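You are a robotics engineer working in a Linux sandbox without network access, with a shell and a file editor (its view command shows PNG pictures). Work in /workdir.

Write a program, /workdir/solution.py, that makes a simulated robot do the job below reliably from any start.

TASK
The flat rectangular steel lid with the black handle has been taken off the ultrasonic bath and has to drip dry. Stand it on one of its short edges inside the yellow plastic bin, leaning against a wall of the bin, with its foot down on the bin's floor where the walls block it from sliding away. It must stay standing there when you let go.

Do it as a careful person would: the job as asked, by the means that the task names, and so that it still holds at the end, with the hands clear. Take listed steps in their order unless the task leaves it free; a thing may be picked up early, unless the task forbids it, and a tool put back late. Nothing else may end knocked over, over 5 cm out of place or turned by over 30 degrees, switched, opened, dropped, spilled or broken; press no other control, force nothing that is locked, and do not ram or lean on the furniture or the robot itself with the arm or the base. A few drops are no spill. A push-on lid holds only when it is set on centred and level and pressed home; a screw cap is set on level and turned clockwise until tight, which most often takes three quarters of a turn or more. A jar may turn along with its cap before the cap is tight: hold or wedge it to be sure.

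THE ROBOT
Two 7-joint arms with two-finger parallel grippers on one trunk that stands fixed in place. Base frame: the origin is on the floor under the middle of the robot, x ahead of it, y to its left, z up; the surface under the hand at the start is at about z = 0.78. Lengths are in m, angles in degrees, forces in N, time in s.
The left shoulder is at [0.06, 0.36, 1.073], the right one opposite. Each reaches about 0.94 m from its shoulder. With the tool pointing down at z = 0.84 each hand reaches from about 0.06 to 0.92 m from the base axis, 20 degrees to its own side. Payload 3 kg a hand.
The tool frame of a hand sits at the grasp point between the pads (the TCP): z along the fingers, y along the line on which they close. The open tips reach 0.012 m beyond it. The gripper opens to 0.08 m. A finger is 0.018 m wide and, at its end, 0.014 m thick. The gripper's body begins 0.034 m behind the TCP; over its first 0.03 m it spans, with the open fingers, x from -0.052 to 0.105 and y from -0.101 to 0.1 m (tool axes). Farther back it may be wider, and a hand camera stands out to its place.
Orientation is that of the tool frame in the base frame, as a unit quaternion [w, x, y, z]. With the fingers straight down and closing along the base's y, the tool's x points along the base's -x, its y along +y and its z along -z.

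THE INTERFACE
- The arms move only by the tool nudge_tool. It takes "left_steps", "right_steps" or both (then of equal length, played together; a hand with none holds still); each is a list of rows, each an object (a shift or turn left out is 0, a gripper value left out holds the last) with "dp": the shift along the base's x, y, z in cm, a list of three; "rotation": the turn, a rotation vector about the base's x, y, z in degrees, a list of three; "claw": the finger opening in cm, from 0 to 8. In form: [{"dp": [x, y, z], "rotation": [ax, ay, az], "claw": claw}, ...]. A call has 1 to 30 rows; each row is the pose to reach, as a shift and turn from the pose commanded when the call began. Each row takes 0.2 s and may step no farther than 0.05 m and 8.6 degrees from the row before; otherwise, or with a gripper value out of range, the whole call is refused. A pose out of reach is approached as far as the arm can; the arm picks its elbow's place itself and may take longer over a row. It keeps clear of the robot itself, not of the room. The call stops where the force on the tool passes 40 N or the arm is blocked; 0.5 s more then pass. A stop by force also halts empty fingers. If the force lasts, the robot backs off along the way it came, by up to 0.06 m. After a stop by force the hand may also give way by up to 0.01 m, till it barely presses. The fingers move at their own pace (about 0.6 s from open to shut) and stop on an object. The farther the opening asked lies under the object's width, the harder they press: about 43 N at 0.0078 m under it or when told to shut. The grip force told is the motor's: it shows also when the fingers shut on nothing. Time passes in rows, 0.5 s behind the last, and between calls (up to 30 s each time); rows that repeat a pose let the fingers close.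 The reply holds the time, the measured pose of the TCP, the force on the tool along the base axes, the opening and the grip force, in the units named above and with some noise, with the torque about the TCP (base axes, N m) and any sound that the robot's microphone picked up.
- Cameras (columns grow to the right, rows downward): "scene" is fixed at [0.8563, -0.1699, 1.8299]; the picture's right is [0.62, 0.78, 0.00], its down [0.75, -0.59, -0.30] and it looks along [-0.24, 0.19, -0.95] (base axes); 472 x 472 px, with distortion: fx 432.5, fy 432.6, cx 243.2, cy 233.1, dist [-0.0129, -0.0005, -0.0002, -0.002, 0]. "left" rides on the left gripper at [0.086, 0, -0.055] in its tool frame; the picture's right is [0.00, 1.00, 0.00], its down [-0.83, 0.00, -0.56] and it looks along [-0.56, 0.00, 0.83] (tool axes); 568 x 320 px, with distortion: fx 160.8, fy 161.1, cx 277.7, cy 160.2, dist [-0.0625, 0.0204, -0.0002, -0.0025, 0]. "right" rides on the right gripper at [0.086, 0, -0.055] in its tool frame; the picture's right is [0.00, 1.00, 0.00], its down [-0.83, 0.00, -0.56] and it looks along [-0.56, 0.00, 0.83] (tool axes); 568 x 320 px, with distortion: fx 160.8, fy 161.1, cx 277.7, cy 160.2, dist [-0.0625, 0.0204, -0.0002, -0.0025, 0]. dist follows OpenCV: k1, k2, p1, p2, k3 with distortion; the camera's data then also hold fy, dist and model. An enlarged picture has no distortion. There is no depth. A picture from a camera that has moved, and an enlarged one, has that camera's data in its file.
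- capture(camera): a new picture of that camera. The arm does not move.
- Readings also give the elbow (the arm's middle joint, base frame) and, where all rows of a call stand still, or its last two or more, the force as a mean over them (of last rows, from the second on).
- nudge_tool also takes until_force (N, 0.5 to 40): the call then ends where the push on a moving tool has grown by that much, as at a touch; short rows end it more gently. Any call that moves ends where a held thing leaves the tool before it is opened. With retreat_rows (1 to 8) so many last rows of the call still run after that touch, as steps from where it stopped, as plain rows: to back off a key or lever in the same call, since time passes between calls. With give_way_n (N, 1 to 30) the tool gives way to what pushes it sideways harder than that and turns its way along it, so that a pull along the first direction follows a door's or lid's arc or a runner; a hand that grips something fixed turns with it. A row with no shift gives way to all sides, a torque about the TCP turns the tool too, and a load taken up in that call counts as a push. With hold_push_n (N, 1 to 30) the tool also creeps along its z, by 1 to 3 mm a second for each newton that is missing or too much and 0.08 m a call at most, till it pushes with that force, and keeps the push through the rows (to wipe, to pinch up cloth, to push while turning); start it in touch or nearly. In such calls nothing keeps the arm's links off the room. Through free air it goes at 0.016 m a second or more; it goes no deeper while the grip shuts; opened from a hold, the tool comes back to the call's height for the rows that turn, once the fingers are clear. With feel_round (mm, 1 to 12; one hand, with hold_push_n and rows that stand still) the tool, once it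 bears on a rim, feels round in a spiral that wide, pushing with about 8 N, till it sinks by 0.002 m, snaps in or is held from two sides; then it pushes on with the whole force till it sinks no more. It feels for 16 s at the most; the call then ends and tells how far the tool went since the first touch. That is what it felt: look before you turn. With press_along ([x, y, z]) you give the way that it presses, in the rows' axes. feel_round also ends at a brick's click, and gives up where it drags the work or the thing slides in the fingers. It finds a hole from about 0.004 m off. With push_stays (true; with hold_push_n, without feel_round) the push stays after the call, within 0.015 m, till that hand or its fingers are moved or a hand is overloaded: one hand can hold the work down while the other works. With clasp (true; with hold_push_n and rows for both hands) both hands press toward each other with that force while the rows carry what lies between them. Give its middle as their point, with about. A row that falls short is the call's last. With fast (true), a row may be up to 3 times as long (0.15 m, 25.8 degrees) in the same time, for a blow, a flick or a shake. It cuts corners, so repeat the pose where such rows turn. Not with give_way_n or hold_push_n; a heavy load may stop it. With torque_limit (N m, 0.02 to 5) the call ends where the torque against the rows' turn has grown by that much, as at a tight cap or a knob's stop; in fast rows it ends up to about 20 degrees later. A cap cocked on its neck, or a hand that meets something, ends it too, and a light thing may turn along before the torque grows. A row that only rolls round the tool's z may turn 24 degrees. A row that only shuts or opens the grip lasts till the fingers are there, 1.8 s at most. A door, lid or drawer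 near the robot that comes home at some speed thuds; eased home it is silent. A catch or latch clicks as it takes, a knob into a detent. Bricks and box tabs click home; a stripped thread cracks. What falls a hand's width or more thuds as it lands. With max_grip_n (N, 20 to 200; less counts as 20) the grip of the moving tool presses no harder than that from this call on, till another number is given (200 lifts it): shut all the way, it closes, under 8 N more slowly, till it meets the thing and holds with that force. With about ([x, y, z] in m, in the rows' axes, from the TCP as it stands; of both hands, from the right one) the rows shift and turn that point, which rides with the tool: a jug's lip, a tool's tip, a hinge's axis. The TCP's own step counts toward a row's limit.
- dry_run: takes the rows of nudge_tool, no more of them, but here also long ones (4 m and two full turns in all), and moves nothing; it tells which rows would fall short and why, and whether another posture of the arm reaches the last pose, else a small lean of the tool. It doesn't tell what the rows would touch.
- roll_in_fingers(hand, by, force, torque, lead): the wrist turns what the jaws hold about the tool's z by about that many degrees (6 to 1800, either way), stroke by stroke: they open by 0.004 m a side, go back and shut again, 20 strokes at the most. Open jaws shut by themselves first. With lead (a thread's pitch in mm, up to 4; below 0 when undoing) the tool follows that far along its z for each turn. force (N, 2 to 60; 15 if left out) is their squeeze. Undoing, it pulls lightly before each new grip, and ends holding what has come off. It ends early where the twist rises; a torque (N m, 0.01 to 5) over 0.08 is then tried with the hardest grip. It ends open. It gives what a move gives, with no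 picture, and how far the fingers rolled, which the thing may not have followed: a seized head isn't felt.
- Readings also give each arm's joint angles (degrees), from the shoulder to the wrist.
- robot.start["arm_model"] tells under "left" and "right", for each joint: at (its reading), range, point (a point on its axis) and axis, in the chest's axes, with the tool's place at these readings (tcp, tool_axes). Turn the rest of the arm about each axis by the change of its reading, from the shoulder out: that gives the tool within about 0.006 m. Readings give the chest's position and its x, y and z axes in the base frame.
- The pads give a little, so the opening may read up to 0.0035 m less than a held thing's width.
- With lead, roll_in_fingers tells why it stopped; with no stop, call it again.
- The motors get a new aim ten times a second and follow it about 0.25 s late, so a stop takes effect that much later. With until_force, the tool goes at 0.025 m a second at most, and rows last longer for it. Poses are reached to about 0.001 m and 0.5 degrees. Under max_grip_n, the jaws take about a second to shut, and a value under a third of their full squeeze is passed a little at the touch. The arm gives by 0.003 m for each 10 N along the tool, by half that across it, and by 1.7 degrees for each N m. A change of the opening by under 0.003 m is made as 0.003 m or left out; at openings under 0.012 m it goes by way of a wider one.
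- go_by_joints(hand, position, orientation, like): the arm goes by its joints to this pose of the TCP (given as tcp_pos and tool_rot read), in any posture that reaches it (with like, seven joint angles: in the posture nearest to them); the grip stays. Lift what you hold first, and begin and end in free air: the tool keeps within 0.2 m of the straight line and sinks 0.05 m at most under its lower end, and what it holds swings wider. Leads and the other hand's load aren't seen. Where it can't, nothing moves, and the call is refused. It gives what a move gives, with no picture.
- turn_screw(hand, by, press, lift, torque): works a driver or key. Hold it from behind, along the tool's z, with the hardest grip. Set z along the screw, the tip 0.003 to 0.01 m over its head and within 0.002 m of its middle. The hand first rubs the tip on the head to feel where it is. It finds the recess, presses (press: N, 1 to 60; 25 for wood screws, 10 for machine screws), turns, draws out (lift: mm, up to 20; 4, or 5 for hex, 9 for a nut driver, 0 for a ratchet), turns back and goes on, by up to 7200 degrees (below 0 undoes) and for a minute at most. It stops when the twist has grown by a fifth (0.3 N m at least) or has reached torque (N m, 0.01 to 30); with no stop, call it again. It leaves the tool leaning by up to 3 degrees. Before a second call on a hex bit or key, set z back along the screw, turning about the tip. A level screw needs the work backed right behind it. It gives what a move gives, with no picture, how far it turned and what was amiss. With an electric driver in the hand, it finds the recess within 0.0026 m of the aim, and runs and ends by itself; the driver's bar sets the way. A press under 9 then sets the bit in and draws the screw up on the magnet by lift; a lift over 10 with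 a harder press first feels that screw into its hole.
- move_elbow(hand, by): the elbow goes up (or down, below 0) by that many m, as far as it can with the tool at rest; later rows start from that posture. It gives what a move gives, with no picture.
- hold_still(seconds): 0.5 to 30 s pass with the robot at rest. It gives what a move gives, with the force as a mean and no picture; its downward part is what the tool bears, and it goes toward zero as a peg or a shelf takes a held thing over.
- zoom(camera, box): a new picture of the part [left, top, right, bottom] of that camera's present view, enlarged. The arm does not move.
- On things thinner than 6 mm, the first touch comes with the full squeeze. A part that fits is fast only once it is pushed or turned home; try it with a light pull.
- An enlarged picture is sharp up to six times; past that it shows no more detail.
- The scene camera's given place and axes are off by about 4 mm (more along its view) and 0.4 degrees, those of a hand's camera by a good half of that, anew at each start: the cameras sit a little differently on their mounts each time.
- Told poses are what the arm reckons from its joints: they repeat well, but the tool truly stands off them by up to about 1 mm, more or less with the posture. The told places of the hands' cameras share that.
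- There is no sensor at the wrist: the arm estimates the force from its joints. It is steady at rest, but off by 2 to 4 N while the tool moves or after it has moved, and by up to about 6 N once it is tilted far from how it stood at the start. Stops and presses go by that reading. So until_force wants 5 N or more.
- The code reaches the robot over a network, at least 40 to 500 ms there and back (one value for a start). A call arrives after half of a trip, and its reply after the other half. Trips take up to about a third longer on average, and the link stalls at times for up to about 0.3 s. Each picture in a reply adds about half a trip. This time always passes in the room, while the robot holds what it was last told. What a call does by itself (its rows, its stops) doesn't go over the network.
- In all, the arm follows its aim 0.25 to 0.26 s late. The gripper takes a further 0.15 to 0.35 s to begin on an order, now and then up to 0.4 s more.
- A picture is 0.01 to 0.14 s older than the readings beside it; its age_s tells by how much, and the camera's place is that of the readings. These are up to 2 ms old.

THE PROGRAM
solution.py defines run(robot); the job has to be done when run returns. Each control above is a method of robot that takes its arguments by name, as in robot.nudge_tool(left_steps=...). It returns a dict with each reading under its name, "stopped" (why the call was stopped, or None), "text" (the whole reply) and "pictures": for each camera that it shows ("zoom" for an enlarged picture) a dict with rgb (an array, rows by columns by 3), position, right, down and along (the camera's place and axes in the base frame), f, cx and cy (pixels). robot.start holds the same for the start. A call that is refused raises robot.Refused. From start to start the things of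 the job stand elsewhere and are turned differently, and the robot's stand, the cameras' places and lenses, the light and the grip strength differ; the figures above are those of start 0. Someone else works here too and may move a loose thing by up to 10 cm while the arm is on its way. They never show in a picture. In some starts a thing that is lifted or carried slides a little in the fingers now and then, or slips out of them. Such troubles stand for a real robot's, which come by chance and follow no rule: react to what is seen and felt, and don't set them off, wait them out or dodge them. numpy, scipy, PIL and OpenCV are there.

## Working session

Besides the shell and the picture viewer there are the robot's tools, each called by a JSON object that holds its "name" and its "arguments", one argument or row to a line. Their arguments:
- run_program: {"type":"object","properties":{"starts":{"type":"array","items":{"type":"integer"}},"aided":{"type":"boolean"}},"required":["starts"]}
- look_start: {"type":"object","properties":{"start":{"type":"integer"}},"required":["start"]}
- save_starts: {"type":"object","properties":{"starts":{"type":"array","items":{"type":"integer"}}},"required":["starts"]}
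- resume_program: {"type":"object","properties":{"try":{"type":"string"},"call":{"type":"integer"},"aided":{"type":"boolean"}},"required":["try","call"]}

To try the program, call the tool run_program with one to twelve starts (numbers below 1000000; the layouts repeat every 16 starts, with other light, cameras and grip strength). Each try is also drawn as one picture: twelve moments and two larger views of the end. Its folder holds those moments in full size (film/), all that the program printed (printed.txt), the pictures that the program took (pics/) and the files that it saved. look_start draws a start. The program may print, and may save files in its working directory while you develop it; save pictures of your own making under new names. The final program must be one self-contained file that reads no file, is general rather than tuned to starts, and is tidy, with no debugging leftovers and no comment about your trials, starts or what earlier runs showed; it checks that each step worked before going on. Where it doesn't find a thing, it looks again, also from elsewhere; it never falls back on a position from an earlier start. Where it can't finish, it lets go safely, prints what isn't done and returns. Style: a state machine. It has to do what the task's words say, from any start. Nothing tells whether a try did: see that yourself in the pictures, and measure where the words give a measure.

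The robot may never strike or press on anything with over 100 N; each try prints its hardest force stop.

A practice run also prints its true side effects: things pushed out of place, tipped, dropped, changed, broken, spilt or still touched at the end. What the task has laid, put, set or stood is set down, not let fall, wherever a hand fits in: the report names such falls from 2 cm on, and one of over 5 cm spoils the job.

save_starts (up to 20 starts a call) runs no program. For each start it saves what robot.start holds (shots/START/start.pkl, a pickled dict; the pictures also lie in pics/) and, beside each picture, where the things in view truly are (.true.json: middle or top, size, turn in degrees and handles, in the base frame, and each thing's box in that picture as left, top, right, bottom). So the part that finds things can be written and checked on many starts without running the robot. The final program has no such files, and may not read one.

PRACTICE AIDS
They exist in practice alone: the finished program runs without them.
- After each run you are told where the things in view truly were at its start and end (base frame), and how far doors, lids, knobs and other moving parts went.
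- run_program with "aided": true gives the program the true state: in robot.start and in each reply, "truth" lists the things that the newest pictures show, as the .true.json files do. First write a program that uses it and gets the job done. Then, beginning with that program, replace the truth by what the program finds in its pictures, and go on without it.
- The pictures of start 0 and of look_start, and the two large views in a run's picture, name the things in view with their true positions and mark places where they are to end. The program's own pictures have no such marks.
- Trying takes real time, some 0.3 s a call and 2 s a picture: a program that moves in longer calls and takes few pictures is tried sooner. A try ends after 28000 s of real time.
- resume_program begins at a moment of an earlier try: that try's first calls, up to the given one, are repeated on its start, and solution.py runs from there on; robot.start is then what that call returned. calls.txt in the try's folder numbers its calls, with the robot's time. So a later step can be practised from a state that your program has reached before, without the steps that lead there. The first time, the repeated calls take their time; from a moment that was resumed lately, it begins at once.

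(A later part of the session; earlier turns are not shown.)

```bash
cd /workdir && cat src/f_robot.py src/g_job.py
```

```text
# ---------------------------------------------------------------- the robot's hands and eyes

class Trouble(Exception):
    """A step did not go as it should."""


# The longest shift and turn of one row.
Pace = namedtuple("Pace", "metres degrees")
FREE, LOADED, CAREFUL, GENTLE = Pace(0.035, 6), Pace(0.025, 5), Pace(0.015, 3), Pace(0.005, 1.5)
FEELING = Pace(0.0015, 0.5)

CAMERAS = ("scene", *HANDS)
TOUCH = 10                     # N
PRESS_DOWN = {"hold_push_n": 10, "press_along": [0, 0, -1]}


class Hands:
    """Moves the arms and keeps their latest readings."""

    def __init__(self, robot):
        self.robot, self.readings = robot, robot.start
        self.arms = {hand: Arm(robot.start, hand) for hand in HANDS}

    def tool(self, hand):
        w, x, y, z = self.readings[f"{hand}_tool_rot"]
        pose = shift(*self.readings[f"{hand}_tcp_pos"])
        pose[:3, :3] = Rotation.from_quat([x, y, z, w]).as_matrix()
        return pose

    def joints(self):
        return {hand: np.radians(self.readings[f"{hand}_joint angles"]) for hand in HANDS}

    def holds(self, hand):
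        return 0.003 < self.readings[f"{hand}_width"] < 0.012

    def is_at(self, hand, goal, metres=0.006, degrees=3):
        distance, angle = apart(self.tool(hand), goal)
        return distance < metres and angle < degrees

    def balls(self):
        """Balls (x, y, z, radius) that cover both arms."""
        found = []
        for hand, joints in self.joints().items():
            fingers = finger_balls(self.readings[f"{hand}_width"])
            found.append(np.column_stack([self.arms[hand].balls(joints[None])[0], BALL_RADII]))
            found.append(np.column_stack([apply(self.tool(hand), fingers[:, :3]), fingers[:, 3]]))
        return np.concatenate(found)

    def wait(self, seconds):
        self.readings = self.robot.hold_still(seconds=seconds)

    def fingers(self, hand, opening):
        self.readings = self.robot.nudge_tool(**{f"{hand}_steps": [{"claw": 100 * opening}] * 2})

    def press(self, hand):
        self.readings = self.robot.nudge_tool(**{f"{hand}_steps": [{}] * 6}, **PRESS_DOWN)

    def drive(self, hand, goal, pace, load=None, **options):
        """A straight move that starts and ends softly; it arches where the load (points in the tool frame) would dip."""
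        tool = self.tool(hand)
        distance, angle = apart(tool, goal)
        count = min(int(max(distance / pace.metres, angle / pace.degrees)) + 2, 30)
        speeds = np.minimum(np.minimum(np.arange(count), np.arange(count)[::-1]) + 1, 3)
        aims = np.array([blend(tool, goal, part) for part in np.cumsum(speeds) / speeds.sum()])
        if load is not None:
            least = apply(np.array([tool, goal]), load)[..., 2].min()
            aims[:, 2, 3] += np.maximum(least - apply(aims, load)[..., 2].min(axis=1), 0)
        rows = [{"dp": (100 * (aim - tool)[:3, 3]).tolist(), "rotation": np.degrees(turn_between(tool, aim)).tolist()}
                for aim in aims]
        self.readings = self.robot.nudge_tool(**{f"{hand}_steps": rows}, **options)

    def check_arrival(self, hand, goal):
        if self.readings["stopped"] or not self.is_at(hand, goal):
            raise Trouble(f"the {hand} hand did not arrive: {self.readings['stopped'] or 'out of reach'}")

    def move(self, hand, goal, pace, **options):
        """A straight move that has to arrive."""
        self.drive(hand, goal, pace, **options)
        self.check_arrival(hand, goal)

    def swing(self, hand, goal, posture=None):
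        """Go through free air by the joints, which fixes the arm's posture at the end."""
        if posture is None:
            posture = self.arms[hand].swing(self.joints()[hand], goal[None]).joints[0]
        x, y, z, w = Rotation.from_matrix(goal[:3, :3]).as_quat().tolist()
        try:
            self.readings = self.robot.go_by_joints(hand=hand, position=goal[:3, 3].tolist(), orientation=[w, x, y, z],
                                                    like=np.degrees(posture).tolist())
        except self.robot.Refused:
            self.drive(hand, goal, FREE)
        self.check_arrival(hand, goal)

    def go_home(self, hand):
        arm = self.arms[hand]
        if np.degrees(np.abs(self.joints()[hand] - arm.rest)).max() > 8:
            self.swing(hand, arm.parked, arm.rest)

    def withdraw(self, hand):
        """Draw an empty hand back along its fingers, up, and out of the way."""
        if not self.is_at(hand, self.arms[hand].parked, 0.05, 20):
            self.drive(hand, self.tool(hand) @ STAND_OFF, CAREFUL)
            if not self.is_at(hand, risen(self.tool(hand))):
                self.drive(hand, risen(self.tool(hand)), FREE)
        self.go_home(hand)


class Eyes:
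    """Takes pictures, and learns from the hands' cameras how far the scene camera is off."""

    def __init__(self, robot, hands):
        self.robot, self.hands = robot, hands
        self.mounts = dict.fromkeys(HANDS, Mount(np.zeros(3), 0.0018, 0.005))
        self.mounts["scene"] = Mount(np.zeros(3), 0.004, 0.007)
        self.first_views = {camera: self.view(camera, robot.start["pictures"][camera]) for camera in CAMERAS}
        self.first_tools = {hand: hands.tool(hand) for hand in HANDS}

    def view(self, camera, picture):
        return View(camera, picture, self.hands.balls(), self.mounts[camera])

    def whole(self, camera):
        return self.view(camera, self.robot.capture(camera=camera)["pictures"][camera])

    def close_ups(self, points):
        """From each camera that has these points before it, the part of its picture round them."""
        views = []
        for camera, first in self.first_views.items():
            back = self.first_tools[camera] @ inverse(self.hands.tool(camera)) if camera in HANDS else np.eye(4)
            box = first.box(apply(back, points))
            if box and np.max(np.subtract(box[2:], box[:2]) / first.size) > 0.75:
                views.append(self.whole(camera))
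            elif box:
                views.append(self.view(camera, self.robot.zoom(camera=camera, box=box)["pictures"]["zoom"]))
        return views

    def calibrate(self, fit):
        correction = self.mounts["scene"].correction - fit.offsets.get("scene", 0.0)
        self.mounts["scene"] = Mount(correction, 0.0025, 0.002)


# ---------------------------------------------------------------- the job

# Shifts of the hands from their places of rest, to look from elsewhere.
LOOKOUTS = ({}, {"left": shift(0.08, -0.10, -0.05), "right": shift(0.08, 0.16, -0.03)},
            {"left": shift(0.02, 0.06, 0.03), "right": shift(-0.08, -0.17, 0.03)})
HANDLE_OPENING, PLATE_OPENING = 0.032, 0.055
EASING_OPENINGS = (0.010, 0.014, 0.019, 0.028)
LIKELY, SURE_HOLD, SURE_BIN, SURE_LID = 0.42, 0.50, 0.55, 0.62     # scores of a fit
PLAUSIBLE, CONVINCING = 0.50, 0.68                                 # the lid's score times its plainness
MOST_RETRIES = 2               # with the lid in a hand, before it is laid back
MOST_RELEASES = 2              # in the bin, for each shifts it a little
MOST_SETBACKS = 14             # in all

BOX = np.array(list(product((-1, 1), repeat=3)))


def round_lid(lid):
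    return apply(lid, BOX * (LID_HALF + 0.02))


def round_bin(bin_pose):
    return apply(bin_pose, BOX * np.append(BIN_RIM_HALF + 0.015, BIN_HEIGHT / 2) + BIN_HEIGHT / 2 * Z)


def lies_flat(lid):
    return lid[2, 3] < BENCH_Z + 0.008


def leans_in_bin(lid, bin_pose):
    """Does the lid lean, however low, with a short edge on the bin's floor?"""
    foot = apply(inverse(bin_pose) @ lid, LID_POINTS[:3] if slope(lid) > 0 else LID_POINTS[-3:])
    return (abs(slope(lid)) > 35 and np.all(np.abs(foot[:, 2] - BIN_FLOOR) < 0.014)
            and np.all(np.abs(foot[:, :2]) < BIN_INSIDE + 0.01))


def stands_in_bin(lid, bin_pose):
    return leans_in_bin(lid, bin_pose) and abs(slope(lid)) > 62


class Job:
    """The state machine.  Each state does one step, checks it, and returns the next state or None."""

    def __init__(self, robot):
        self.hands = Hands(robot)
        self.eyes = Eyes(robot, self.hands)
        self.bin = self.lid = self.bench = self.plan = None
        self.lay_down = None                   # where the lid last lay flat on the bench
        self.holder = self.hold = None         # the hand that has the lid, and its tool in the lid's frame
        self.setbacks = self.retries = self.releases = 0

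    # States

    def survey(self):
        """Find the bin and the lid, from elsewhere if need be."""
        for lookout in LOOKOUTS:
            self.all_home()
            for hand, step in lookout.items():
                self.hands.drive(hand, step @ self.hands.tool(hand), FREE)
            if self.find_both():
                break
        else:
            raise Trouble("the bin and the lid are not both in sight")
        self.all_home()
        return self.finish if self.releases and stands_in_bin(self.lid, self.bin) else self.choose

    def choose(self):
        """Choose the hands' parts, their grips and the place where the lid changes hands."""
        may_go_on = self.setbacks <= MOST_SETBACKS and self.releases < MOST_RELEASES
        self.plan = self.planner().whole_job(self.lid) if may_go_on else None
        if self.plan is None:
            if leans_in_bin(self.lid, self.bin):
                return self.finish
            return self.fetch if may_go_on else self.give_up
        self.lid, self.retries = self.plan.lid, 0
        return self.grasp

    def fetch(self):
        """Pull a lid that lies too far for a grip nearer, with the fingertips on its plate."""
        drag = self.planner().dragging(self.lid) if lies_flat(self.lid) else None
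        if drag is None:
            raise Trouble("the arms cannot get the lid from where it lies")
        self.hands.fingers(drag.hand, 0.0)
        self.hands.swing(drag.hand, drag.first @ STAND_OFF)
        self.measure_lying_lid()
        self.hands.drive(drag.hand, drag.first, CAREFUL, until_force=TOUCH)
        self.hands.press(drag.hand)
        pull = shift(*(drag.last - drag.first)[:3, 3])
        self.hands.drive(drag.hand, pull @ self.hands.tool(drag.hand), GENTLE, **PRESS_DOWN)
        self.hands.withdraw(drag.hand)
        self.setbacks += 1
        return self.survey

    def grasp(self):
        """Take the lid by its handle, looking on the way whether it is still there."""
        hand, grip = self.plan.giver, self.plan.grip
        self.hands.fingers(hand, HANDLE_OPENING)
        self.hands.swing(hand, self.lid @ grip @ STAND_OFF)
        self.eyes.calibrate(self.measure_lying_lid())
        self.hands.move(hand, self.lid @ grip @ STAND_OFF, CAREFUL)
        self.hands.move(hand, self.lid @ grip, CAREFUL, until_force=TOUCH)
        self.measure_lying_lid()
        if not self.hands.is_at(hand, self.lid @ grip, 0.009, 8):
            raise Trouble("the handle is not between the fingers")
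        self.take(hand, grip)
        return self.lift

    def lift(self):
        self.bear(lifted(self.lid, self.bin), CAREFUL)
        self.bear(self.plan.meeting, LOADED)
        return self.hand_over

    def hand_over(self):
        self.pass_to(OTHER[self.plan.giver], self.plan.pinch, PLATE_OPENING)
        return self.carry

    def carry(self):
        """Find the bin once more, bring the lid over it, and send the free hand to where its camera sees both."""
        views = [self.eyes.whole(camera) for camera in CAMERAS]
        if not self.find_bin(views, self.held_lid()):
            raise Trouble("the bin is not in sight")
        corner = self.planner().best_corner(self.holder, self.hold)
        if corner is None:
            return self.put_back
        self.bear(across_corner(self.bin, corner, OVER_BIN), LOADED)
        viewpoint = self.planner().viewpoint(self.holder, self.hold, corner)
        if viewpoint is not None:
            self.hands.swing(OTHER[self.holder], viewpoint)
        return self.lower

    def lower(self):
        """Bring the foot down into the bin and against both walls, measuring the lid and the bin before each move."""
        for stance, pace in ((OVER_BIN, CAREFUL), (LOW_IN_BIN, CAREFUL), (SEATED, GENTLE)):
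            self.measure_over_bin()
            corner = corner_faced(self.held_lid(), self.bin)
            self.bear(across_corner(self.bin, corner, stance), pace, until_force=TOUCH)
        return self.touch_down

    def touch_down(self):
        """Feel for the bin's floor."""
        goal = shift(z=-SEATED.height - 0.014) @ self.hands.tool(self.holder)
        self.hands.drive(self.holder, goal, FEELING, until_force=TOUCH)
        touched = self.hands.readings["stopped"]
        self.measure_over_bin()
        if not (touched and stands_in_bin(self.held_lid(), self.bin)):
            raise Trouble("the lid's foot is not on the bin's floor")
        return self.release

    def release(self):
        """Open the fingers little by little, so that the lid settles on the wall without a jolt."""
        self.hands.go_home(OTHER[self.holder])
        self.lid = self.held_lid()
        self.releases += 1
        self.let_go(*EASING_OPENINGS, PLATE_OPENING)
        return self.check

    def check(self):
        """See that the lid stands by itself."""
        self.hands.wait(2)
        views = self.eyes.close_ups(np.concatenate([round_lid(self.lid), round_bin(self.bin)]))
        lid, bin_fit = fit_lid(views, self.lid, ANYWHERE, self.bin), fit_bin(views, self.bin, self.lid)
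        self.lid = lid.pose
        stands = score(lid) > SURE_LID and score(bin_fit) > SURE_BIN and stands_in_bin(lid.pose, bin_fit.pose)
        return self.finish if stands else self.survey

    def finish(self):
        print(f"Done: the lid leans in the bin, {90 - abs(slope(self.lid)):.0f} degrees from upright.")

    def recover(self):
        """Clear the empty hands away, then go on from where the lid now is."""
        self.hands.wait(1)
        if self.holder and not self.hands.holds(self.holder):
            self.holder = None
        for hand in HANDS:
            if hand != self.holder:
                if self.hands.readings[f"{hand}_width"] < HANDLE_OPENING / 2:
                    self.hands.fingers(hand, HANDLE_OPENING)
                self.hands.withdraw(hand)
        if self.holder is None:
            return self.give_up if self.setbacks > MOST_SETBACKS else self.survey
        self.bear(raised(self.held_lid()), CAREFUL)
        self.bear(self.plan.meeting, LOADED)
        self.retries += 1
        if self.retries > MOST_RETRIES or self.setbacks > MOST_SETBACKS:
            return self.put_back
        return self.hand_over if self.holder == self.plan.giver else self.carry

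    def put_back(self):
        """Lay the lid flat on the bench again, to start afresh."""
        if self.holder != self.plan.giver:
            self.pass_to(self.plan.giver, self.plan.grip, HANDLE_OPENING)
        spots = np.array([self.lay_down, self.lay_down @ END_FOR_END])
        ways = self.planner().travel(self.holder, self.hands.joints()[self.holder], [spots @ self.hold])
        spot = spots[ways.cost.argmin()]
        self.bear(raised(spot), LOADED)
        self.put_down()
        self.setbacks += 1
        return self.survey

    def give_up(self):
        if self.holder:
            self.put_down()
        print("Not done: the lid does not stand in the bin.")

    def after(self, state, trouble):
        """The state that follows on a trouble."""
        print(f"Setback in {state.__name__}: {trouble}")
        self.setbacks += 3 if state in (self.survey, self.fetch) else 1
        if state == self.give_up:
            return print("Not done: the lid does not stand in the bin.")
        return self.give_up if self.setbacks > MOST_SETBACKS + 2 else self.recover

    # Looking

    def planner(self):
        return Planner(self.hands.arms, self.hands.joints(), self.bin, self.bench)

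    def held_lid(self):
        return self.hands.tool(self.holder) @ inverse(self.hold)

    def find_bin(self, views, lid=None, least=SURE_BIN):
        for guess in bin_guesses(views, self.bin):
            fit = fit_bin_either_way(views, guess, lid)
            if score(fit) > least:
                self.bin = fit.pose
                return True
        return False

    def find_lid(self, views):
        """Look closely at each place where the lid may be, and take the most convincing one."""
        best, lid = PLAUSIBLE, None
        for guess in lid_guesses(views, self.bin):
            rough = fit_lying_lid(views, guess, self.bin)
            if score(rough) * plainness(views, rough.pose, self.bin) > LIKELY:
                close_ups = self.eyes.close_ups(round_lid(rough.pose))
                fit = fit_lying_lid(close_ups, rough.pose, self.bin)
                belief = score(fit) * plainness(close_ups, fit.pose, self.bin)
                if score(fit) > SURE_LID and belief > best:
                    best, lid = belief, fit.pose
            if best > CONVINCING:
                break
        self.lid = lid
        return lid is not None

    def find_both(self):
        views = [self.eyes.whole(camera) for camera in CAMERAS]
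        if not (self.find_bin(views, least=LIKELY) and self.find_lid(views) and self.find_bin(views, self.lid)):
            return False
        self.bench = Bench(views[0], self.bin, self.lid)
        if self.lay_down is None or lies_flat(self.lid):
            self.lay_down = laid_flat(self.lid)
        return True

    def measure_lying_lid(self):
        fit = fit_lying_lid(self.eyes.close_ups(round_lid(self.lid)), self.lid, self.bin)
        if score(fit) < SURE_LID:
            raise Trouble("the lid is no longer where it lay")
        self.lid = fit.pose
        return fit

    def measure_hold(self, views):
        tool = self.hands.tool(self.holder)
        fit = fit_held_lid(views, tool, self.hold, self.bin)
        if score(fit) < SURE_HOLD:
            raise Trouble("the lid is not seen in the fingers")
        self.hold = inverse(fit.pose) @ tool

    def measure_over_bin(self):
        views = self.eyes.close_ups(np.concatenate([round_lid(self.held_lid()), round_bin(self.bin)]))
        self.measure_hold(views)
        fit = fit_bin_either_way(views, self.bin, self.held_lid())
        if score(fit) < SURE_BIN:
            raise Trouble("the bin is no longer where it stood")
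        self.bin = fit.pose

    # Handling

    def all_home(self):
        for hand in HANDS:
            self.hands.go_home(hand)

    def take(self, hand, hold):
        self.hands.fingers(hand, 0.0)
        if not self.hands.holds(hand):
            raise Trouble(f"the {hand} hand did not get hold of the lid")
        self.holder, self.hold = hand, hold

    def bear(self, lid, pace, **options):
        """Move the held lid to a pose."""
        self.hands.move(self.holder, lid @ self.hold, pace, load=apply(inverse(self.hold), LID_POINTS), **options)
        if not self.hands.holds(self.holder):
            raise Trouble("the lid has slipped out")

    def pass_to(self, hand, hold, opening):
        """The free hand takes the lid; only then the other lets go and leaves."""
        giver = self.holder
        self.hands.fingers(hand, opening)
        self.measure_hold(self.eyes.close_ups(round_lid(self.held_lid())))
        self.hands.swing(hand, self.held_lid() @ hold @ STAND_OFF)
        self.measure_hold(self.eyes.close_ups(round_lid(self.held_lid())))
        self.hands.move(hand, self.held_lid() @ hold @ STAND_OFF, CAREFUL)
        self.hands.move(hand, self.held_lid() @ hold, CAREFUL, until_force=TOUCH)
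        self.take(hand, hold)
        self.hands.fingers(giver, HANDLE_OPENING)
        self.hands.withdraw(giver)
        if not self.hands.holds(hand):
            raise Trouble("the lid has slipped out")

    def put_down(self):
        """Lower the held lid till it touches, and leave it there."""
        height = apply(self.held_lid(), LID_POINTS)[:, 2].min() - BENCH_Z
        goal = shift(z=-height - 0.002) @ self.hands.tool(self.holder)
        self.hands.drive(self.holder, goal, CAREFUL, until_force=TOUCH)
        self.let_go(HANDLE_OPENING)

    def let_go(self, *openings):
        hand, self.holder = self.holder, None
        for opening in openings:
            self.hands.fingers(hand, opening)
        self.hands.withdraw(hand)


def run(robot):
    job = Job(robot)
    state = job.survey
    while state:
        try:
            state = state()
        except (Trouble, robot.Refused) as trouble:
            state = job.after(state, trouble)
```

```bash
cd /workdir && cat dev/harness.py dev/force_watch.py dev/summ.py dev/t_plan.py dev/t_cover.py dev/cases.py dev/ed.py; ls; ls runs 2>/dev/null | tail -20
```

```text
# ======== dev harness
import pickle, sys, time, traceback
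class Proxy:
    def __init__(s,robot):
        s._r=robot; s.start=robot.start; s.Refused=robot.Refused; s.log=[('start',{},robot.start)]; s.T={}; s.cases=[]; s.upd(robot.start); s.clock=0
    def upd(s,r):
        t=r.get('truth')
        if t:
            for o in (t['things'] if isinstance(t,dict) else t): s.T[o['name']]=o
    def __getattr__(s,name):
        def f(**kw):
            r=getattr(s._r,name)(**kw); s.log.append((name,kw,r)); s.upd(r)
            if 'clock' in r:
                s.clock=r['clock']
                extra=[l for l in r['text'].split('\n') if l.strip() and not l.startswith(('left','right','clock','chest','stop','hardest'))]
                hs=[h for h in HANDS if h+'_steps' in kw or kw.get('hand')==h]
                print(f'  #{len(s.log)-1} {name} t={s.clock}',*[f"{h} n={len(kw.get(h+'_steps',[]))} p={r[h+'_tcp_pos']} F={r[h+'_force']} w={r[h+'_width']} g={r[h+'_grasp_force']} q={np.round(r[h+'_joint angles']).astype(int).tolist()}" for h in hs],('like '+str(np.round(np.subtract(r[kw['hand']+'_joint angles'],kw['like'])).astype(int).tolist()) if 'like' in kw else ''),f"ey={r['left_elbow'][1]:.3f}" if 'left' in hs else '',r['stopped'] or '',*extra)
            return r
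        return f
def _instrument(P):
    G=globals(); np.set_printoptions(precision=1,suppress=True,linewidth=200)
    def wrap(name,thing):
        f=G[name]
        def g(views,*a,**k):
            if G.get('_depth'): return f(views,*a,**k)
            G['_depth']=1
            try: r=f(views,*a,**k)
            finally: G['_depth']=0
            T=P.T.get(thing); e=''
            if len(views)>1: P.cases.append(dict(name=name,n=len(P.log)-1,views=[(v.camera,v.index,v.balls,tuple(v.mount)) for v in views],args=a,pose=r.pose,T=dict(P.T)))
            if T:
                c=apply(r.pose,np.array([[0,0,.0125 if thing=='bath lid' else .0625]]))[0]
                e=f"ERR {1000*(c-T['centre'])} {(heading(r.pose)-T['yaw']+90)%180-90:.1f}"
            d=''
            if name=='fit_held_lid':
                c=inverse(a[0])@r.pose@a[1]; d=f'slid {1000*c[:3,3]} {np.degrees(turn_between(np.eye(4),c))}'
            if len(views)>1: print(f"    #{len(P.log)-1} {name} {''.join(v.camera[0] for v in views)} {score(r):.2f}",'/'.join(f'{r.match[k]:.2f}' for k in sorted(r.match)),np.round(r.pose[:3,3],3).tolist(),f'hd {heading(r.pose):.0f} sl {slope(r.pose):.1f}',d,e)
            return r
        G[name]=g
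    for n in ('fit_lying_lid','fit_held_lid','fit_lid'): wrap(n,'bath lid')
    wrap('fit_bin','parts bin')
    f0=Eyes.view
    def view(self,camera,picture):
        v=f0(self,camera,picture); v.index=len(P.log)-1; return v
    Eyes.view=view
    def st(name):
        f=getattr(Job,name)
        def g(self):
            print('STATE',name); t=time.process_time(); r=f(self)
            if name=='choose' and self.plan:
                p=self.plan; print(f"  PLAN {p.giver} cost {p.cost:.2f} gripz {np.round(p.grip[:3,2],2).tolist()} meet {np.round(p.meeting[:3,3],2).tolist()} yaw {heading(p.meeting):.0f} pinch {np.round(p.pinch[:2,3],3).tolist()} dir {np.round(p.pinch[:2,2],2).tolist()} edge {self.bench.edge:.3f} cpu {time.process_time()-t:.1f}")
            return r
        g.__name__=name; setattr(Job,name,g)
    for n in 'survey choose fetch grasp lift hand_over carry lower touch_down release check recover put_back give_up'.split(): st(n)
_run=run
def run(robot):
    real=sys.stdout; sys.stdout=out=open('out.txt','w',buffering=1)
    P=Proxy(robot); _instrument(P)
    try: _run(P)
    except Exception: traceback.print_exc(file=out)
    finally:
        sys.stdout=real; out.close(); pickle.dump(P.log,open('log.pkl','wb')); pickle.dump(P.cases,open('cases.pkl','wb'))
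        print(*[l.strip()[:90] for l in open('out.txt') if l.startswith(('Setback','Done','Not done','Traceback'))],sep=' | ')

_check=Job.check; _release=Job.release
def _rel(self,tag):
    P=self.hands.robot; P.capture(camera='scene'); L,B=P.T['bath lid'],P.T['parts bin']
    c=apply(inverse(shift(*B['centre'][:2],0.78)@turn(Z,B['yaw'])),np.array([L['centre']]))[0]
    print('WATCH',tag,'tilt',L['tilt'],'yaw',(L['yaw']-B['yaw']+90)%180-90,'c',np.round(1000*c).tolist(),'bin',B['centre'][:2],B['yaw'],B['tilt'])
def release(self):
    _rel(self,'held'); return _release(self)
def check(self):
    _rel(self,'free'); r=_check(self); self.hands.wait(10); _rel(self,'later'); return r
Job.check=check; Job.release=release
import sys,glob,re
for d in sorted(glob.glob('/workdir/runs/'+sys.argv[1])):
    t=open(d+'/out.txt').read(); L=t.split('\n')
    ey=max(map(float,re.findall(r'ey=([\d.]+)',t)))
    def sc(name): 
        v=[float(x) for x in re.findall(name+r' \w+ ([\d.]+)',t)]; return v
    st=None; S={}
    for l in L:
        if l.startswith('STATE'): st=l.split()[1]
        m=re.search(r'(fit_\w+) \w+ ([\d.]+)',l)
        if m and st not in('survey','carry'): S.setdefault(m[1][4:8],[]).append(float(m[2]))
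    slid=[np for np in re.findall(r'slid \[([^\]]*)\] \[([^\]]*)\]',t)]
    ms=max([max(abs(float(x)) for x in a.split()) for a,b in slid],default=0); mr=max([max(abs(float(x)) for x in b.split()) for a,b in slid],default=0)
    F=max(sum(float(x)**2 for x in f.split(','))**.5 for f in re.findall(r'F=\[([^\]]*)\]',t))
    g=re.findall(r'w=0.00[5-9]\d* g=([\d.]+)',t)
    print(d.split('/')[-1],f'ey {ey:.3f} F {F:.0f} g {g[0] if g else None} slid {ms:.0f}mm {mr:.0f}deg',{k:min(v) for k,v in S.items()},re.findall(r'PLAN (\w)\w+ cost ([\d.]+)',t),'LEANT' if 'leant' in t else '','STOP' if 'force stop' in t else '','FETCH' if 'fetch' in t else '')
import sys,time; sys.path.insert(0,'/workdir/dev')
from t_vis import *
def describe(p):
    if p is None: return None
    g=p.grip; pin=p.pinch
    return f"{p.giver} cost {p.cost:.2f} gripz {np.round(g[:3,2],2).tolist()} meet {np.round(p.meeting[:3,3],2).tolist()} yaw {heading(p.meeting):.0f} pinch at {np.round(pin[:2,3],3).tolist()} dir {np.round(pin[:2,2],2).tolist()}"
def setup(i):
    s=start(i); T=truth(i); arms={h:Arm(s,h) for h in HANDS}
    J={h:arms[h].rest for h in HANDS}
    L=T['bath lid']; B=T['parts bin']
    lid=shift(*L['centre'][:2],0.783)@turn(Z,L['yaw']); b=shift(*B['centre'][:2],0.78)@turn(Z,B['yaw'])
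    be=Bench(mk('scene',s['pictures']['scene'],balls_of(arms,{h:s[h+'_joint angles'] for h in HANDS})),b,lid)
    return Planner(arms,J,b,be),lid,b,be
if __name__=='__main__':
  for i in map(int,sys.argv[1:]):
    pl,lid,b,be=setup(i)
    t=time.time(); p=pl.whole_job(lid)
    print(i,f'{time.time()-t:.1f}s edge {be.edge:.2f} bin',np.round(b[:2,3],2).tolist(),'lid',np.round(lid[:2,3],2).tolist(),describe(p),flush=True)
import sys; sys.path.insert(0,'/workdir/dev')
from t_plan import *
def spots(pl,lid,b,be,rng,n,lo=0.05,hi=0.10):
    out=[]
    while len(out)<n:
        a=rng.uniform(0,2*np.pi); r=rng.uniform(lo,hi)
        l=shift(r*np.cos(a),r*np.sin(a))@lid@turn(Z,rng.uniform(-10,10))
        P=apply(l,np.vstack([LID_POINTS,PLATE_RIM]))
        if bin_gap(P,b).min()<0.003 or l[0,3]<be.edge+0.04 or (be.distances(P)[0]<0.001).mean()>0.08: continue
        out.append(l)
    return out
if __name__=='__main__':
    n=int(sys.argv[1])
    for i in map(int,sys.argv[2:]):
        pl,lid,b,be=setup(i); rng=np.random.default_rng(i); t=time.time(); R=[]
        for l in [lid]+spots(pl,lid,b,be,rng,n):
            p=pl.whole_job(l)
            R.append(f'{p.giver[0]}{p.cost:.1f}' if p else f"DRAG{(lambda d:d and (d.hand[0]+'%.1f'%d.cost))(pl.dragging(l))}({l[0,3]:.2f},{l[1,3]:.2f},{heading(l):.0f};{len(pl.pickings('left',l))},{len(pl.pickings('right',l))})")
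        print(i,f'{(time.time()-t)/(n+1):.1f}s',*R,flush=True)
import sys; sys.path.insert(0,'/workdir/dev')
from draw import *
def cases(pattern,names=None):
    for d in sorted(glob.glob('/workdir/runs/'+pattern)):
        if not os.path.exists(d+'/cases.pkl'): continue
        L=pickle.load(open(d+'/log.pkl','rb'))
        for c in pickle.load(open(d+'/cases.pkl','rb')):
            if names and c['name'] not in names: continue
            c['run']=d.split('/')[-1]; c['pics']=[next(iter(L[i][2]['pictures'].values())) if i else L[0][2]['pictures'][cam] for cam,i,_,_ in c['views']]
            c['zoom']=any(L[i][0]=='zoom' for _,i,_,_ in c['views'])
            c['V']=lambda c=c:[View(cam,p,b,Mount(*m)) for (cam,i,b,m),p in zip(c['views'],c['pics'])]
            yield c
def show(c,pose=None):
    t=[]
    for v,p in zip(c['V'](),c['pics']):
        P=c['pose'] if pose is None else pose
        E=bin_edges(v,P,c['args'][1] if len(c['args'])>1 else None) if c['name']=='fit_bin' else lid_edges(v,P,c['args'][-1])
        t.append(overlay(p,v,[(E,(255,0,0))],k=1.2,label=f"{c['run']} #{c['n']}"))
    return t
if __name__=='__main__':
    t=[]
    for a in sys.argv[1:]:
        r,n,name=a.split(':')
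        c=[c for c in cases('*'+r) if c['n']==int(n) and name in c['name']][-1]; s=show(c); t+=s+[s[0]*0]*(3-len(s))
    sheet(t,3)
def sub(f,a,b):
    f='/workdir/src/'+f if not f.startswith('dev/') else '/workdir/'+f
    s=open(f).read(); assert s.count(a)==1,(f,s.count(a),a); open(f,'w').write(s.replace(a,b))
def between(f,a,b,new):
    f='/workdir/src/'+f
    s=open(f).read(); i=s.index(a); j=s.index(b,i); open(f,'w').write(s[:i]+new+s[j:])
dev
pics
runs
shots
solution.py
src
src_v1
src_v2
src_v3a
start0
024_start70
024_start71
025_start71
026_start71
027_start68
027_start71
027_start72
027_start73
027_start74
027_start75
027_start77
027_start79
028_start72
028_start76
028_start78
028_start80
028_start81
028_start82
028_start83
028_start85
```

```bash
cd /workdir && grep -v "^    #.*zzz" runs/028_start76/out.txt | cut -c1-230 | head -90; python dev/summ.py '02[78]_*'
```

```text
STATE survey
  #1 go_by_joints t=1.8 left n=0 p=[0.5034, 0.3477, 1.1889] F=[1.0, 0.5, -0.2] w=0.08 g=0.0 q=[-26, -23, 23, 123, 9, 79, -5] like [0, 0, 0, 0, 0, 0, 0] ey=0.308 
  #2 go_by_joints t=3.8 right n=0 p=[0.4981, -0.2795, 1.1627] F=[-0.7, 1.3, -0.4] w=0.08 g=0.1 q=[6, -20, 4, 126, 1, 75, 9] like [0, 0, 0, 0, 0, 0, 0]  
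    #5 fit_bin slr 0.93 0.92/0.94 [0.757, 0.034, 0.78] hd 128 sl 0.0  ERR [-2.2 -1.9  0.5] 0.1
    #5 fit_bin slr 0.83 0.73/0.94 [0.754, 0.033, 0.78] hd -52 sl 0.0  ERR [-4.9 -3.4  0.5] 0.1
    #5 fit_lying_lid slr 0.90 0.91/0.87/0.92 [0.736, 0.287, 0.783] hd 3 sl 0.0  ERR [-3.1 -1.3 -0.5] -0.2
    #8 fit_lying_lid slr 0.88 0.86/0.83/0.96 [0.739, 0.288, 0.783] hd 3 sl -0.0  ERR [ 0.4 -0.2 -0.5] 0.1
    #8 fit_bin slr 0.93 0.92/0.94 [0.757, 0.034, 0.78] hd 128 sl 0.0  ERR [-2.1 -1.9  0.5] 0.0
    #8 fit_bin slr 0.84 0.74/0.94 [0.755, 0.033, 0.78] hd -52 sl 0.0  ERR [-3.9 -3.1  0.5] 0.1
STATE choose
  PLAN left cost 5.39 gripz [-0.21, -0.17, -0.96] meet [0.7, 0.26, 0.99] yaw -140 pinch [0.112, 0.0] dir [-0.91, 0.41] edge 0.620 cpu 9.1
STATE grasp
  #9 nudge_tool t=21.1 left n=2 p=[0.5033, 0.3483, 1.1888] F=[0.8, -0.1, 0.2] w=0.0319 g=0.0 q=[-26, -23, 23, 123, 9, 79, -5]  ey=0.308 
  #10 go_by_joints t=23.8 left n=0 p=[0.7259, 0.2754, 0.8721] F=[-1.2, -1.6, 0.0] w=0.0319 g=0.1 q=[3, 32, 6, 106, -28, 34, 32] like [1, 0, -1, 0, 0, 0, 0] ey=0.340 
    #13 fit_lying_lid slr 0.82 0.72/0.80/0.94 [0.738, 0.288, 0.783] hd -177 sl 0.0  ERR [-0.5  0.3 -0.5] -0.0
  #14 nudge_tool t=27.2 left n=2 p=[0.7237, 0.2751, 0.8728] F=[0.3, -1.1, 0.4] w=0.0319 g=0.0 q=[2, 32, 7, 107, -27, 34, 32]  ey=0.342 
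  #15 nudge_tool t=30.9 left n=6 p=[0.7395, 0.2877, 0.8099] F=[-3.2, -1.7, 8.5] w=0.0322 g=0.4 q=[4, 41, 4, 102, -30, 30, 33]  ey=0.338 
    #18 fit_lying_lid slr 0.38 0.38/0.20/0.74 [0.743, 0.313, 0.783] hd -177 sl 0.0  ERR [-42.9  -6.2   0.5] 0.0
Setback in grasp: the lid is no longer where it lay
STATE recover
  #19 hold_still t=35.0   
  #20 nudge_tool t=37.1 left n=6 p=[0.7246, 0.2754, 0.8719] F=[-0.1, -0.5, -0.6] w=0.0319 g=0.1 q=[3, 32, 6, 107, -28, 34, 32]  ey=0.339 
  #21 nudge_tool t=39.8 left n=9 p=[0.7253, 0.2758, 1.1302] F=[0.3, 0.0, -0.9] w=0.0319 g=0.1 q=[2, 15, 10, 94, -17, 63, 19]  ey=0.342 
  #22 go_by_joints t=42.0 left n=0 p=[0.5029, 0.3483, 1.1886] F=[1.0, 1.4, -0.2] w=0.0319 g=0.0 q=[-26, -23, 22, 123, 9, 79, -5] like [0, 0, 0, 0, 0, 0, 0] ey=0.309 
STATE survey
    #25 fit_bin slr 0.93 0.92/0.94 [0.758, 0.036, 0.78] hd 128 sl 0.0  ERR [-1.1  0.2  0.5] 0.1
    #25 fit_bin slr 0.82 0.71/0.94 [0.754, 0.033, 0.78] hd -52 sl 0.0  ERR [-4.7 -2.9  0.5] 0.1
    #25 fit_lying_lid slr 0.87 0.87/0.84/0.89 [0.788, 0.319, 0.783] hd 2 sl -0.0  ERR [ 2.   0.4 -0.5] -0.9
    #28 fit_lying_lid slr 0.88 0.84/0.84/0.95 [0.786, 0.319, 0.783] hd 3 sl -0.0  ERR [-0.3  0.3 -0.5] -0.4
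    #28 fit_bin slr 0.93 0.92/0.94 [0.758, 0.036, 0.78] hd 128 sl 0.0  ERR [-1.1  0.2  0.5] 0.1
    #28 fit_bin slr 0.86 0.79/0.94 [0.754, 0.033, 0.78] hd -52 sl 0.0  ERR [-4.8 -2.9  0.5] 0.1
STATE choose
  PLAN left cost 8.87 gripz [-0.41, -0.31, -0.86] meet [0.7, 0.26, 0.99] yaw -140 pinch [0.112, 0.065] dir [-0.5, -0.87] edge 0.624 cpu 8.8
STATE grasp
  #29 nudge_tool t=57.2 left n=2 p=[0.503, 0.3483, 1.1886] F=[1.2, 1.5, -0.5] w=0.0319 g=0.0 q=[-26, -23, 22, 123, 9, 79, -5]  ey=0.309 
  #30 go_by_joints t=60.0 left n=0 p=[0.7584, 0.2952, 0.8651] F=[-0.1, -0.9, 0.8] w=0.0319 g=0.0 q=[7, 36, -1, 104, -51, 28, 48] like [0, 0, 0, 0, 0, 0, 0] ey=0.329 
    #33 fit_lying_lid slr 0.87 0.84/0.85/0.91 [0.785, 0.32, 0.783] hd -177 sl -0.0  ERR [-0.9  0.6 -0.5] -0.3
  #34 nudge_tool t=63.5 left n=2 p=[0.7579, 0.2973, 0.8651] F=[-0.3, -1.0, 1.0] w=0.0319 g=0.1 q=[7, 36, -1, 104, -51, 28, 48]  ey=0.330 
  #35 nudge_tool t=67.2 left n=6 p=[0.7851, 0.3189, 0.8096] F=[-2.7, 0.0, 9.0] w=0.0316 g=0.1 q=[6, 46, -3, 96, -52, 24, 49]  ey=0.333 
    #38 fit_lying_lid slr 0.79 0.85/0.70/0.84 [0.787, 0.321, 0.783] hd -178 sl -0.0  ERR [-1.8  0.3  0.5] 0.3
  #39 nudge_tool t=71.0 left n=2 p=[0.7849, 0.3198, 0.8065] F=[-1.4, 0.2, 5.5] w=0.0074 g=35.9 q=[6, 46, -3, 95, -52, 25, 48]  ey=0.334 
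STATE lift
  #40 nudge_tool t=72.9 left n=11 p=[0.786, 0.3209, 0.8828] F=[1.3, -0.2, -1.0] w=0.0 g=27.6 q=[4, 37, 0, 99, -48, 29, 42]  ey=0.341 stopped in row 6 (left hand): the held thing left the tool; the commanded pose is now the measure
Setback in lift: the left hand did not arrive: stopped in row 6 (left hand): the held thing left the tool; the commanded pose is now the measured one
STATE recover
  #41 hold_still t=74.9   
  #42 nudge_tool t=76.6 left n=2 p=[0.7859, 0.3209, 0.8828] F=[2.1, -1.1, -0.3] w=0.0319 g=0.1 q=[4, 37, 0, 99, -47, 30, 42]  ey=0.341 
  #43 nudge_tool t=78.7 left n=6 p=[0.7584, 0.2975, 0.9435] F=[0.8, 0.9, -1.2] w=0.0319 g=0.0 q=[5, 28, 2, 105, -45, 34, 41]  ey=0.336 
  #44 nudge_tool t=81.0 left n=7 p=[0.7587, 0.2982, 1.1294] F=[-0.7, -0.8, -0.4] w=0.0319 g=0.1 q=[4, 15, 6, 97, -32, 51, 25]  ey=0.341 
  #45 go_by_joints t=83.2 left n=0 p=[0.5028, 0.3484, 1.1888] F=[1.9, 1.1, 1.0] w=0.0319 g=0.0 q=[-26, -23, 23, 123, 9, 79, -5] like [0, 0, 0, 0, 0, 0, 0] ey=0.307 
STATE survey
    #48 fit_bin slr 0.93 0.92/0.94 [0.758, 0.036, 0.78] hd 128 sl 0.0  ERR [-1.   0.4  0.5] 0.1
    #48 fit_bin slr 0.82 0.72/0.94 [0.754, 0.033, 0.78] hd -52 sl 0.0  ERR [-4.5 -2.7  0.5] 0.1
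    #48 fit_lying_lid slr 0.87 0.87/0.85/0.90 [0.792, 0.331, 0.783] hd 3 sl -0.0  ERR [ 2.5  0.6 -0.5] -0.8
    #51 fit_lying_lid slr 0.88 0.84/0.85/0.94 [0.79, 0.33, 0.783] hd 4 sl -0.0  ERR [-0.1  0.3 -0.5] -0.4
    #51 fit_bin slr 0.93 0.92/0.94 [0.758, 0.036, 0.78] hd 128 sl -0.0  ERR [-1.   0.4  0.5] 0.1
    #51 fit_bin slr 0.82 0.72/0.94 [0.754, 0.033, 0.78] hd -52 sl 0.0  ERR [-4.5 -2.7  0.5] 0.2
STATE choose
  PLAN left cost 9.03 gripz [-0.41, -0.31, -0.86] meet [0.7, 0.26, 0.99] yaw -140 pinch [0.112, 0.065] dir [-0.5, -0.87] edge 0.624 cpu 8.0
STATE grasp
  #52 nudge_tool t=97.5 left n=2 p=[0.5031, 0.3483, 1.1887] F=[1.8, 1.8, 1.3] w=0.0319 g=0.0 q=[-26, -23, 23, 123, 9, 79, -5]  ey=0.308 
  #53 go_by_joints t=100.3 left n=0 p=[0.7628, 0.3064, 0.8649] F=[0.1, 0.1, -0.7] w=0.0319 g=0.0 q=[6, 36, -1, 103, -51, 28, 49] like [0, 0, 0, 0, -1, 0, 1] ey=0.333 
    #56 fit_lying_lid slr 0.85 0.83/0.82/0.90 [0.789, 0.33, 0.783] hd -176 sl -0.0  ERR [-0.9  0.3 -0.5] -0.3
  #57 nudge_tool t=103.5 left n=2 p=[0.7613, 0.3072, 0.865] F=[1.3, -0.4, -0.2] w=0.0319 g=0.1 q=[6, 36, 0, 103, -51, 28, 48]  ey=0.334 
  #58 nudge_tool t=107.2 left n=6 p=[0.7904, 0.3295, 0.8097] F=[-1.9, -2.2, 6.4] w=0.0316 g=0.1 q=[5, 46, -2, 94, -51, 25, 48]  ey=0.338 
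    #61 fit_lying_lid slr 0.79 0.87/0.70/0.82 [0.791, 0.331, 0.783] hd -177 sl -0.0  ERR [-2.1  0.3  0.5] 0.4
  #62 nudge_tool t=111.0 left n=2 p=[0.7897, 0.3303, 0.8065] F=[-2.1, -0.8, 4.9] w=0.0074 g=36.2 q=[5, 47, -3, 94, -52, 25, 48]  ey=0.337 
STATE lift
  #63 nudge_tool t=114.0 left n=11 p=[0.7907, 0.3309, 0.9468] F=[-0.1, -0.2, -1.3] w=0.0 g=27.7 q=[2, 32, 3, 98, -43, 35, 36]  ey=0.348 stopped in row 11 (left hand): the held thing left the tool; the commanded pose is now the mea
Setback in lift: the left hand did not arrive: stopped in row 11 (left hand): the held thing left the tool; the commanded pose is now the measured one
STATE recover
  #64 hold_still t=115.9   
  #65 nudge_tool t=117.5 left n=2 p=[0.7906, 0.3309, 0.9468] F=[-0.1, -0.1, -1.1] w=0.0319 g=0.1 q=[2, 32, 3, 98, -43, 35, 36]  ey=0.348 
  #66 nudge_tool t=119.6 left n=6 p=[0.7631, 0.3073, 1.0082] F=[0.3, 0.6, -0.6] w=0.0319 g=0.0 q=[3, 23, 5, 103, -40, 39, 35]  ey=0.343 
  #67 nudge_tool t=121.6 left n=5 p=[0.7632, 0.3071, 1.1296] F=[0.6, -1.8, -1.6] w=0.0319 g=0.0 q=[2, 16, 7, 96, -32, 52, 25]  ey=0.343 
  #68 go_by_joints t=123.8 left n=0 p=[0.5027, 0.3487, 1.1891] F=[0.4, 1.2, 0.0] w=0.0319 g=0.0 q=[-25, -23, 22, 123, 9, 79, -5] like [1, 0, 0, 0, 0, 0, 0] ey=0.308 
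STATE survey
    #71 fit_bin slr 0.93 0.92/0.94 [0.758, 0.036, 0.78] hd 128 sl -0.0  ERR [-1.1  0.4  0.5] 0.1
    #71 fit_bin slr 0.82 0.72/0.94 [0.754, 0.033, 0.78] hd -52 sl 0.0  ERR [-4.7 -2.6  0.5] 0.2
    #71 fit_lying_lid slr 0.87 0.88/0.85/0.88 [0.794, 0.34, 0.783] hd 4 sl -0.0  ERR [ 2.7  1.1 -0.5] -0.2
    #74 fit_lying_lid slr 0.87 0.84/0.84/0.92 [0.791, 0.34, 0.783] hd 4 sl -0.0  ERR [ 0.4  0.7 -0.5] 0.2
    #74 fit_bin slr 0.93 0.92/0.94 [0.758, 0.036, 0.78] hd 128 sl -0.0  ERR [-1.1  0.4  0.5] 0.1
    #74 fit_bin slr 0.82 0.72/0.94 [0.754, 0.033, 0.78] hd -52 sl 0.0  ERR [-4.7 -2.6  0.5] 0.2
STATE choose
  PLAN left cost 9.22 gripz [-0.41, -0.31, -0.86] meet [0.7, 0.26, 0.99] yaw -140 pinch [0.112, 0.065] dir [-0.5, -0.87] edge 0.624 cpu 8.0
STATE grasp
  #75 nudge_tool t=137.9 left n=2 p=[0.5028, 0.3483, 1.1891] F=[0.4, 1.0, 0.2] w=0.0319 g=0.2 q=[-25, -23, 22, 123, 9, 79, -5]  ey=0.309 
  #76 go_by_joints t=140.8 left n=0 p=[0.7647, 0.3153, 0.8644] F=[0.2, 0.5, -0.1] w=0.0319 g=0.0 q=[7, 37, -2, 103, -50, 28, 47] like [1, 0, -1, 0, 1, 0, 0] ey=0.332 
    #79 fit_lying_lid slr 0.85 0.83/0.84/0.88 [0.79, 0.34, 0.783] hd -176 sl -0.0  ERR [-0.7  0.6 -0.5] 0.3
  #80 nudge_tool t=144.2 left n=2 p=[0.7633, 0.3165, 0.8657] F=[0.8, -0.3, -0.5] w=0.0319 g=0.1 q=[7, 36, -2, 103, -50, 28, 47]  ey=0.333 
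027_start68 ey 0.341 F 4 g 43.1 slid 6mm 1deg {'lyin': 0.86, 'held': 0.78, 'bin': 0.69, 'lid': 0.81} [('l', '2.45')]   
027_start71 ey 0.365 F 7 g 39.6 slid 2mm 0deg {'lyin': 0.26, 'held': 0.76, 'bin': 0.58, 'lid': 0.83} [('l', '3.66'), ('l', '2.12')]   
027_start72 ey 0.352 F 7 g 40.9 slid 2mm 27deg {'lyin': 0.33, 'held': 0.79, 'bin': 0.5, 'lid': 0.82} [('l', '3.59'), ('l', '3.39')]   
027_start73 ey 0.349 F 7 g 44.1 slid 4mm 2deg {'lyin': 0.87, 'held': 0.8, 'bin': 0.68, 'lid': 0.78} [('l', '2.05')]   
027_start74 ey 0.376 F 6 g 21.0 slid 3mm 2deg {'lyin': 0.84, 'held': 0.82, 'bin': 0.68, 'lid': 0.77} [('l', '3.62')]   
027_start75 ey 0.355 F 6 g 36.1 slid 6mm 1deg {'lyin': 0.86, 'held': 0.76, 'bin': 0.71, 'lid': 0.81} [('l', '4.61')]   
027_start77 ey 0.331 F 4 g 27.4 slid 5mm 1deg {'lyin': 0.47, 'held': 0.78, 'bin': 0.71, 'lid': 0.81} [('l', '3.55'), ('l', '5.12'), ('l', '5.06'), ('l', '5.08'), ('l', '5.10'), ('l', '3.24')]   
027_start79 ey 0.343 F 4 g 41.4 slid 2mm 10deg {'lyin': 0.2, 'held': 0.8, 'bin': 0.68, 'lid': 0.84} [('l', '4.76'), ('l', '5.27')]   
028_start72 ey 0.339 F 6 g 41.1 slid 4mm 1deg {'lyin': 0.82, 'held': 0.81, 'bin': 0.74, 'lid': 0.9} [('l', '4.12')]   
028_start76 ey 0.361 F 9 g 35.9 slid 3mm 0deg {'lyin': 0.38, 'held': 0.81, 'bin': 0.65, 'lid': 0.82} [('l', '5.39'), ('l', '8.87'), ('l', '9.03'), ('l', '9.22'), ('l', '9.21'), ('l', '10.49'), ('l', '10.46'), ('l', '10.46')]   
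028_start78 ey 0.341 F 7 g 43.4 slid 2mm 8deg {'lyin': 0.87, 'held': 0.85, 'bin': 0.67, 'lid': 0.83} [('l', '3.06')]   
028_start80 ey 0.345 F 3 g 37.9 slid 2mm 1deg {'lyin': 0.85, 'held': 0.81, 'bin': 0.71, 'lid': 0.86} [('l', '2.62')]   
028_start81 ey 0.343 F 4 g 39.6 slid 1mm 0deg {'lyin': 0.85, 'held': 0.75, 'bin': 0.69, 'lid': 0.81} [('l', '3.47')]   
028_start82 ey 0.329 F 5 g 34.9 slid 4mm 1deg {'lyin': 0.82, 'held': 0.77, 'bin': 0.75, 'lid': 0.85} [('l', '5.70')]   
028_start83 ey 0.353 F 5 g 28.7 slid 4mm 3deg {'lyin': 0.37, 'held': 0.79, 'bin': 0.7, 'lid': 0.79} [('l', '7.77'), ('l', '4.95')]   
028_start85 ey 0.345 F 4 g 25.0 slid 4mm 1deg {'lyin': 0.79, 'held': 0.78, 'bin': 0.74, 'lid': 0.78} [('l', '4.72')]   
```

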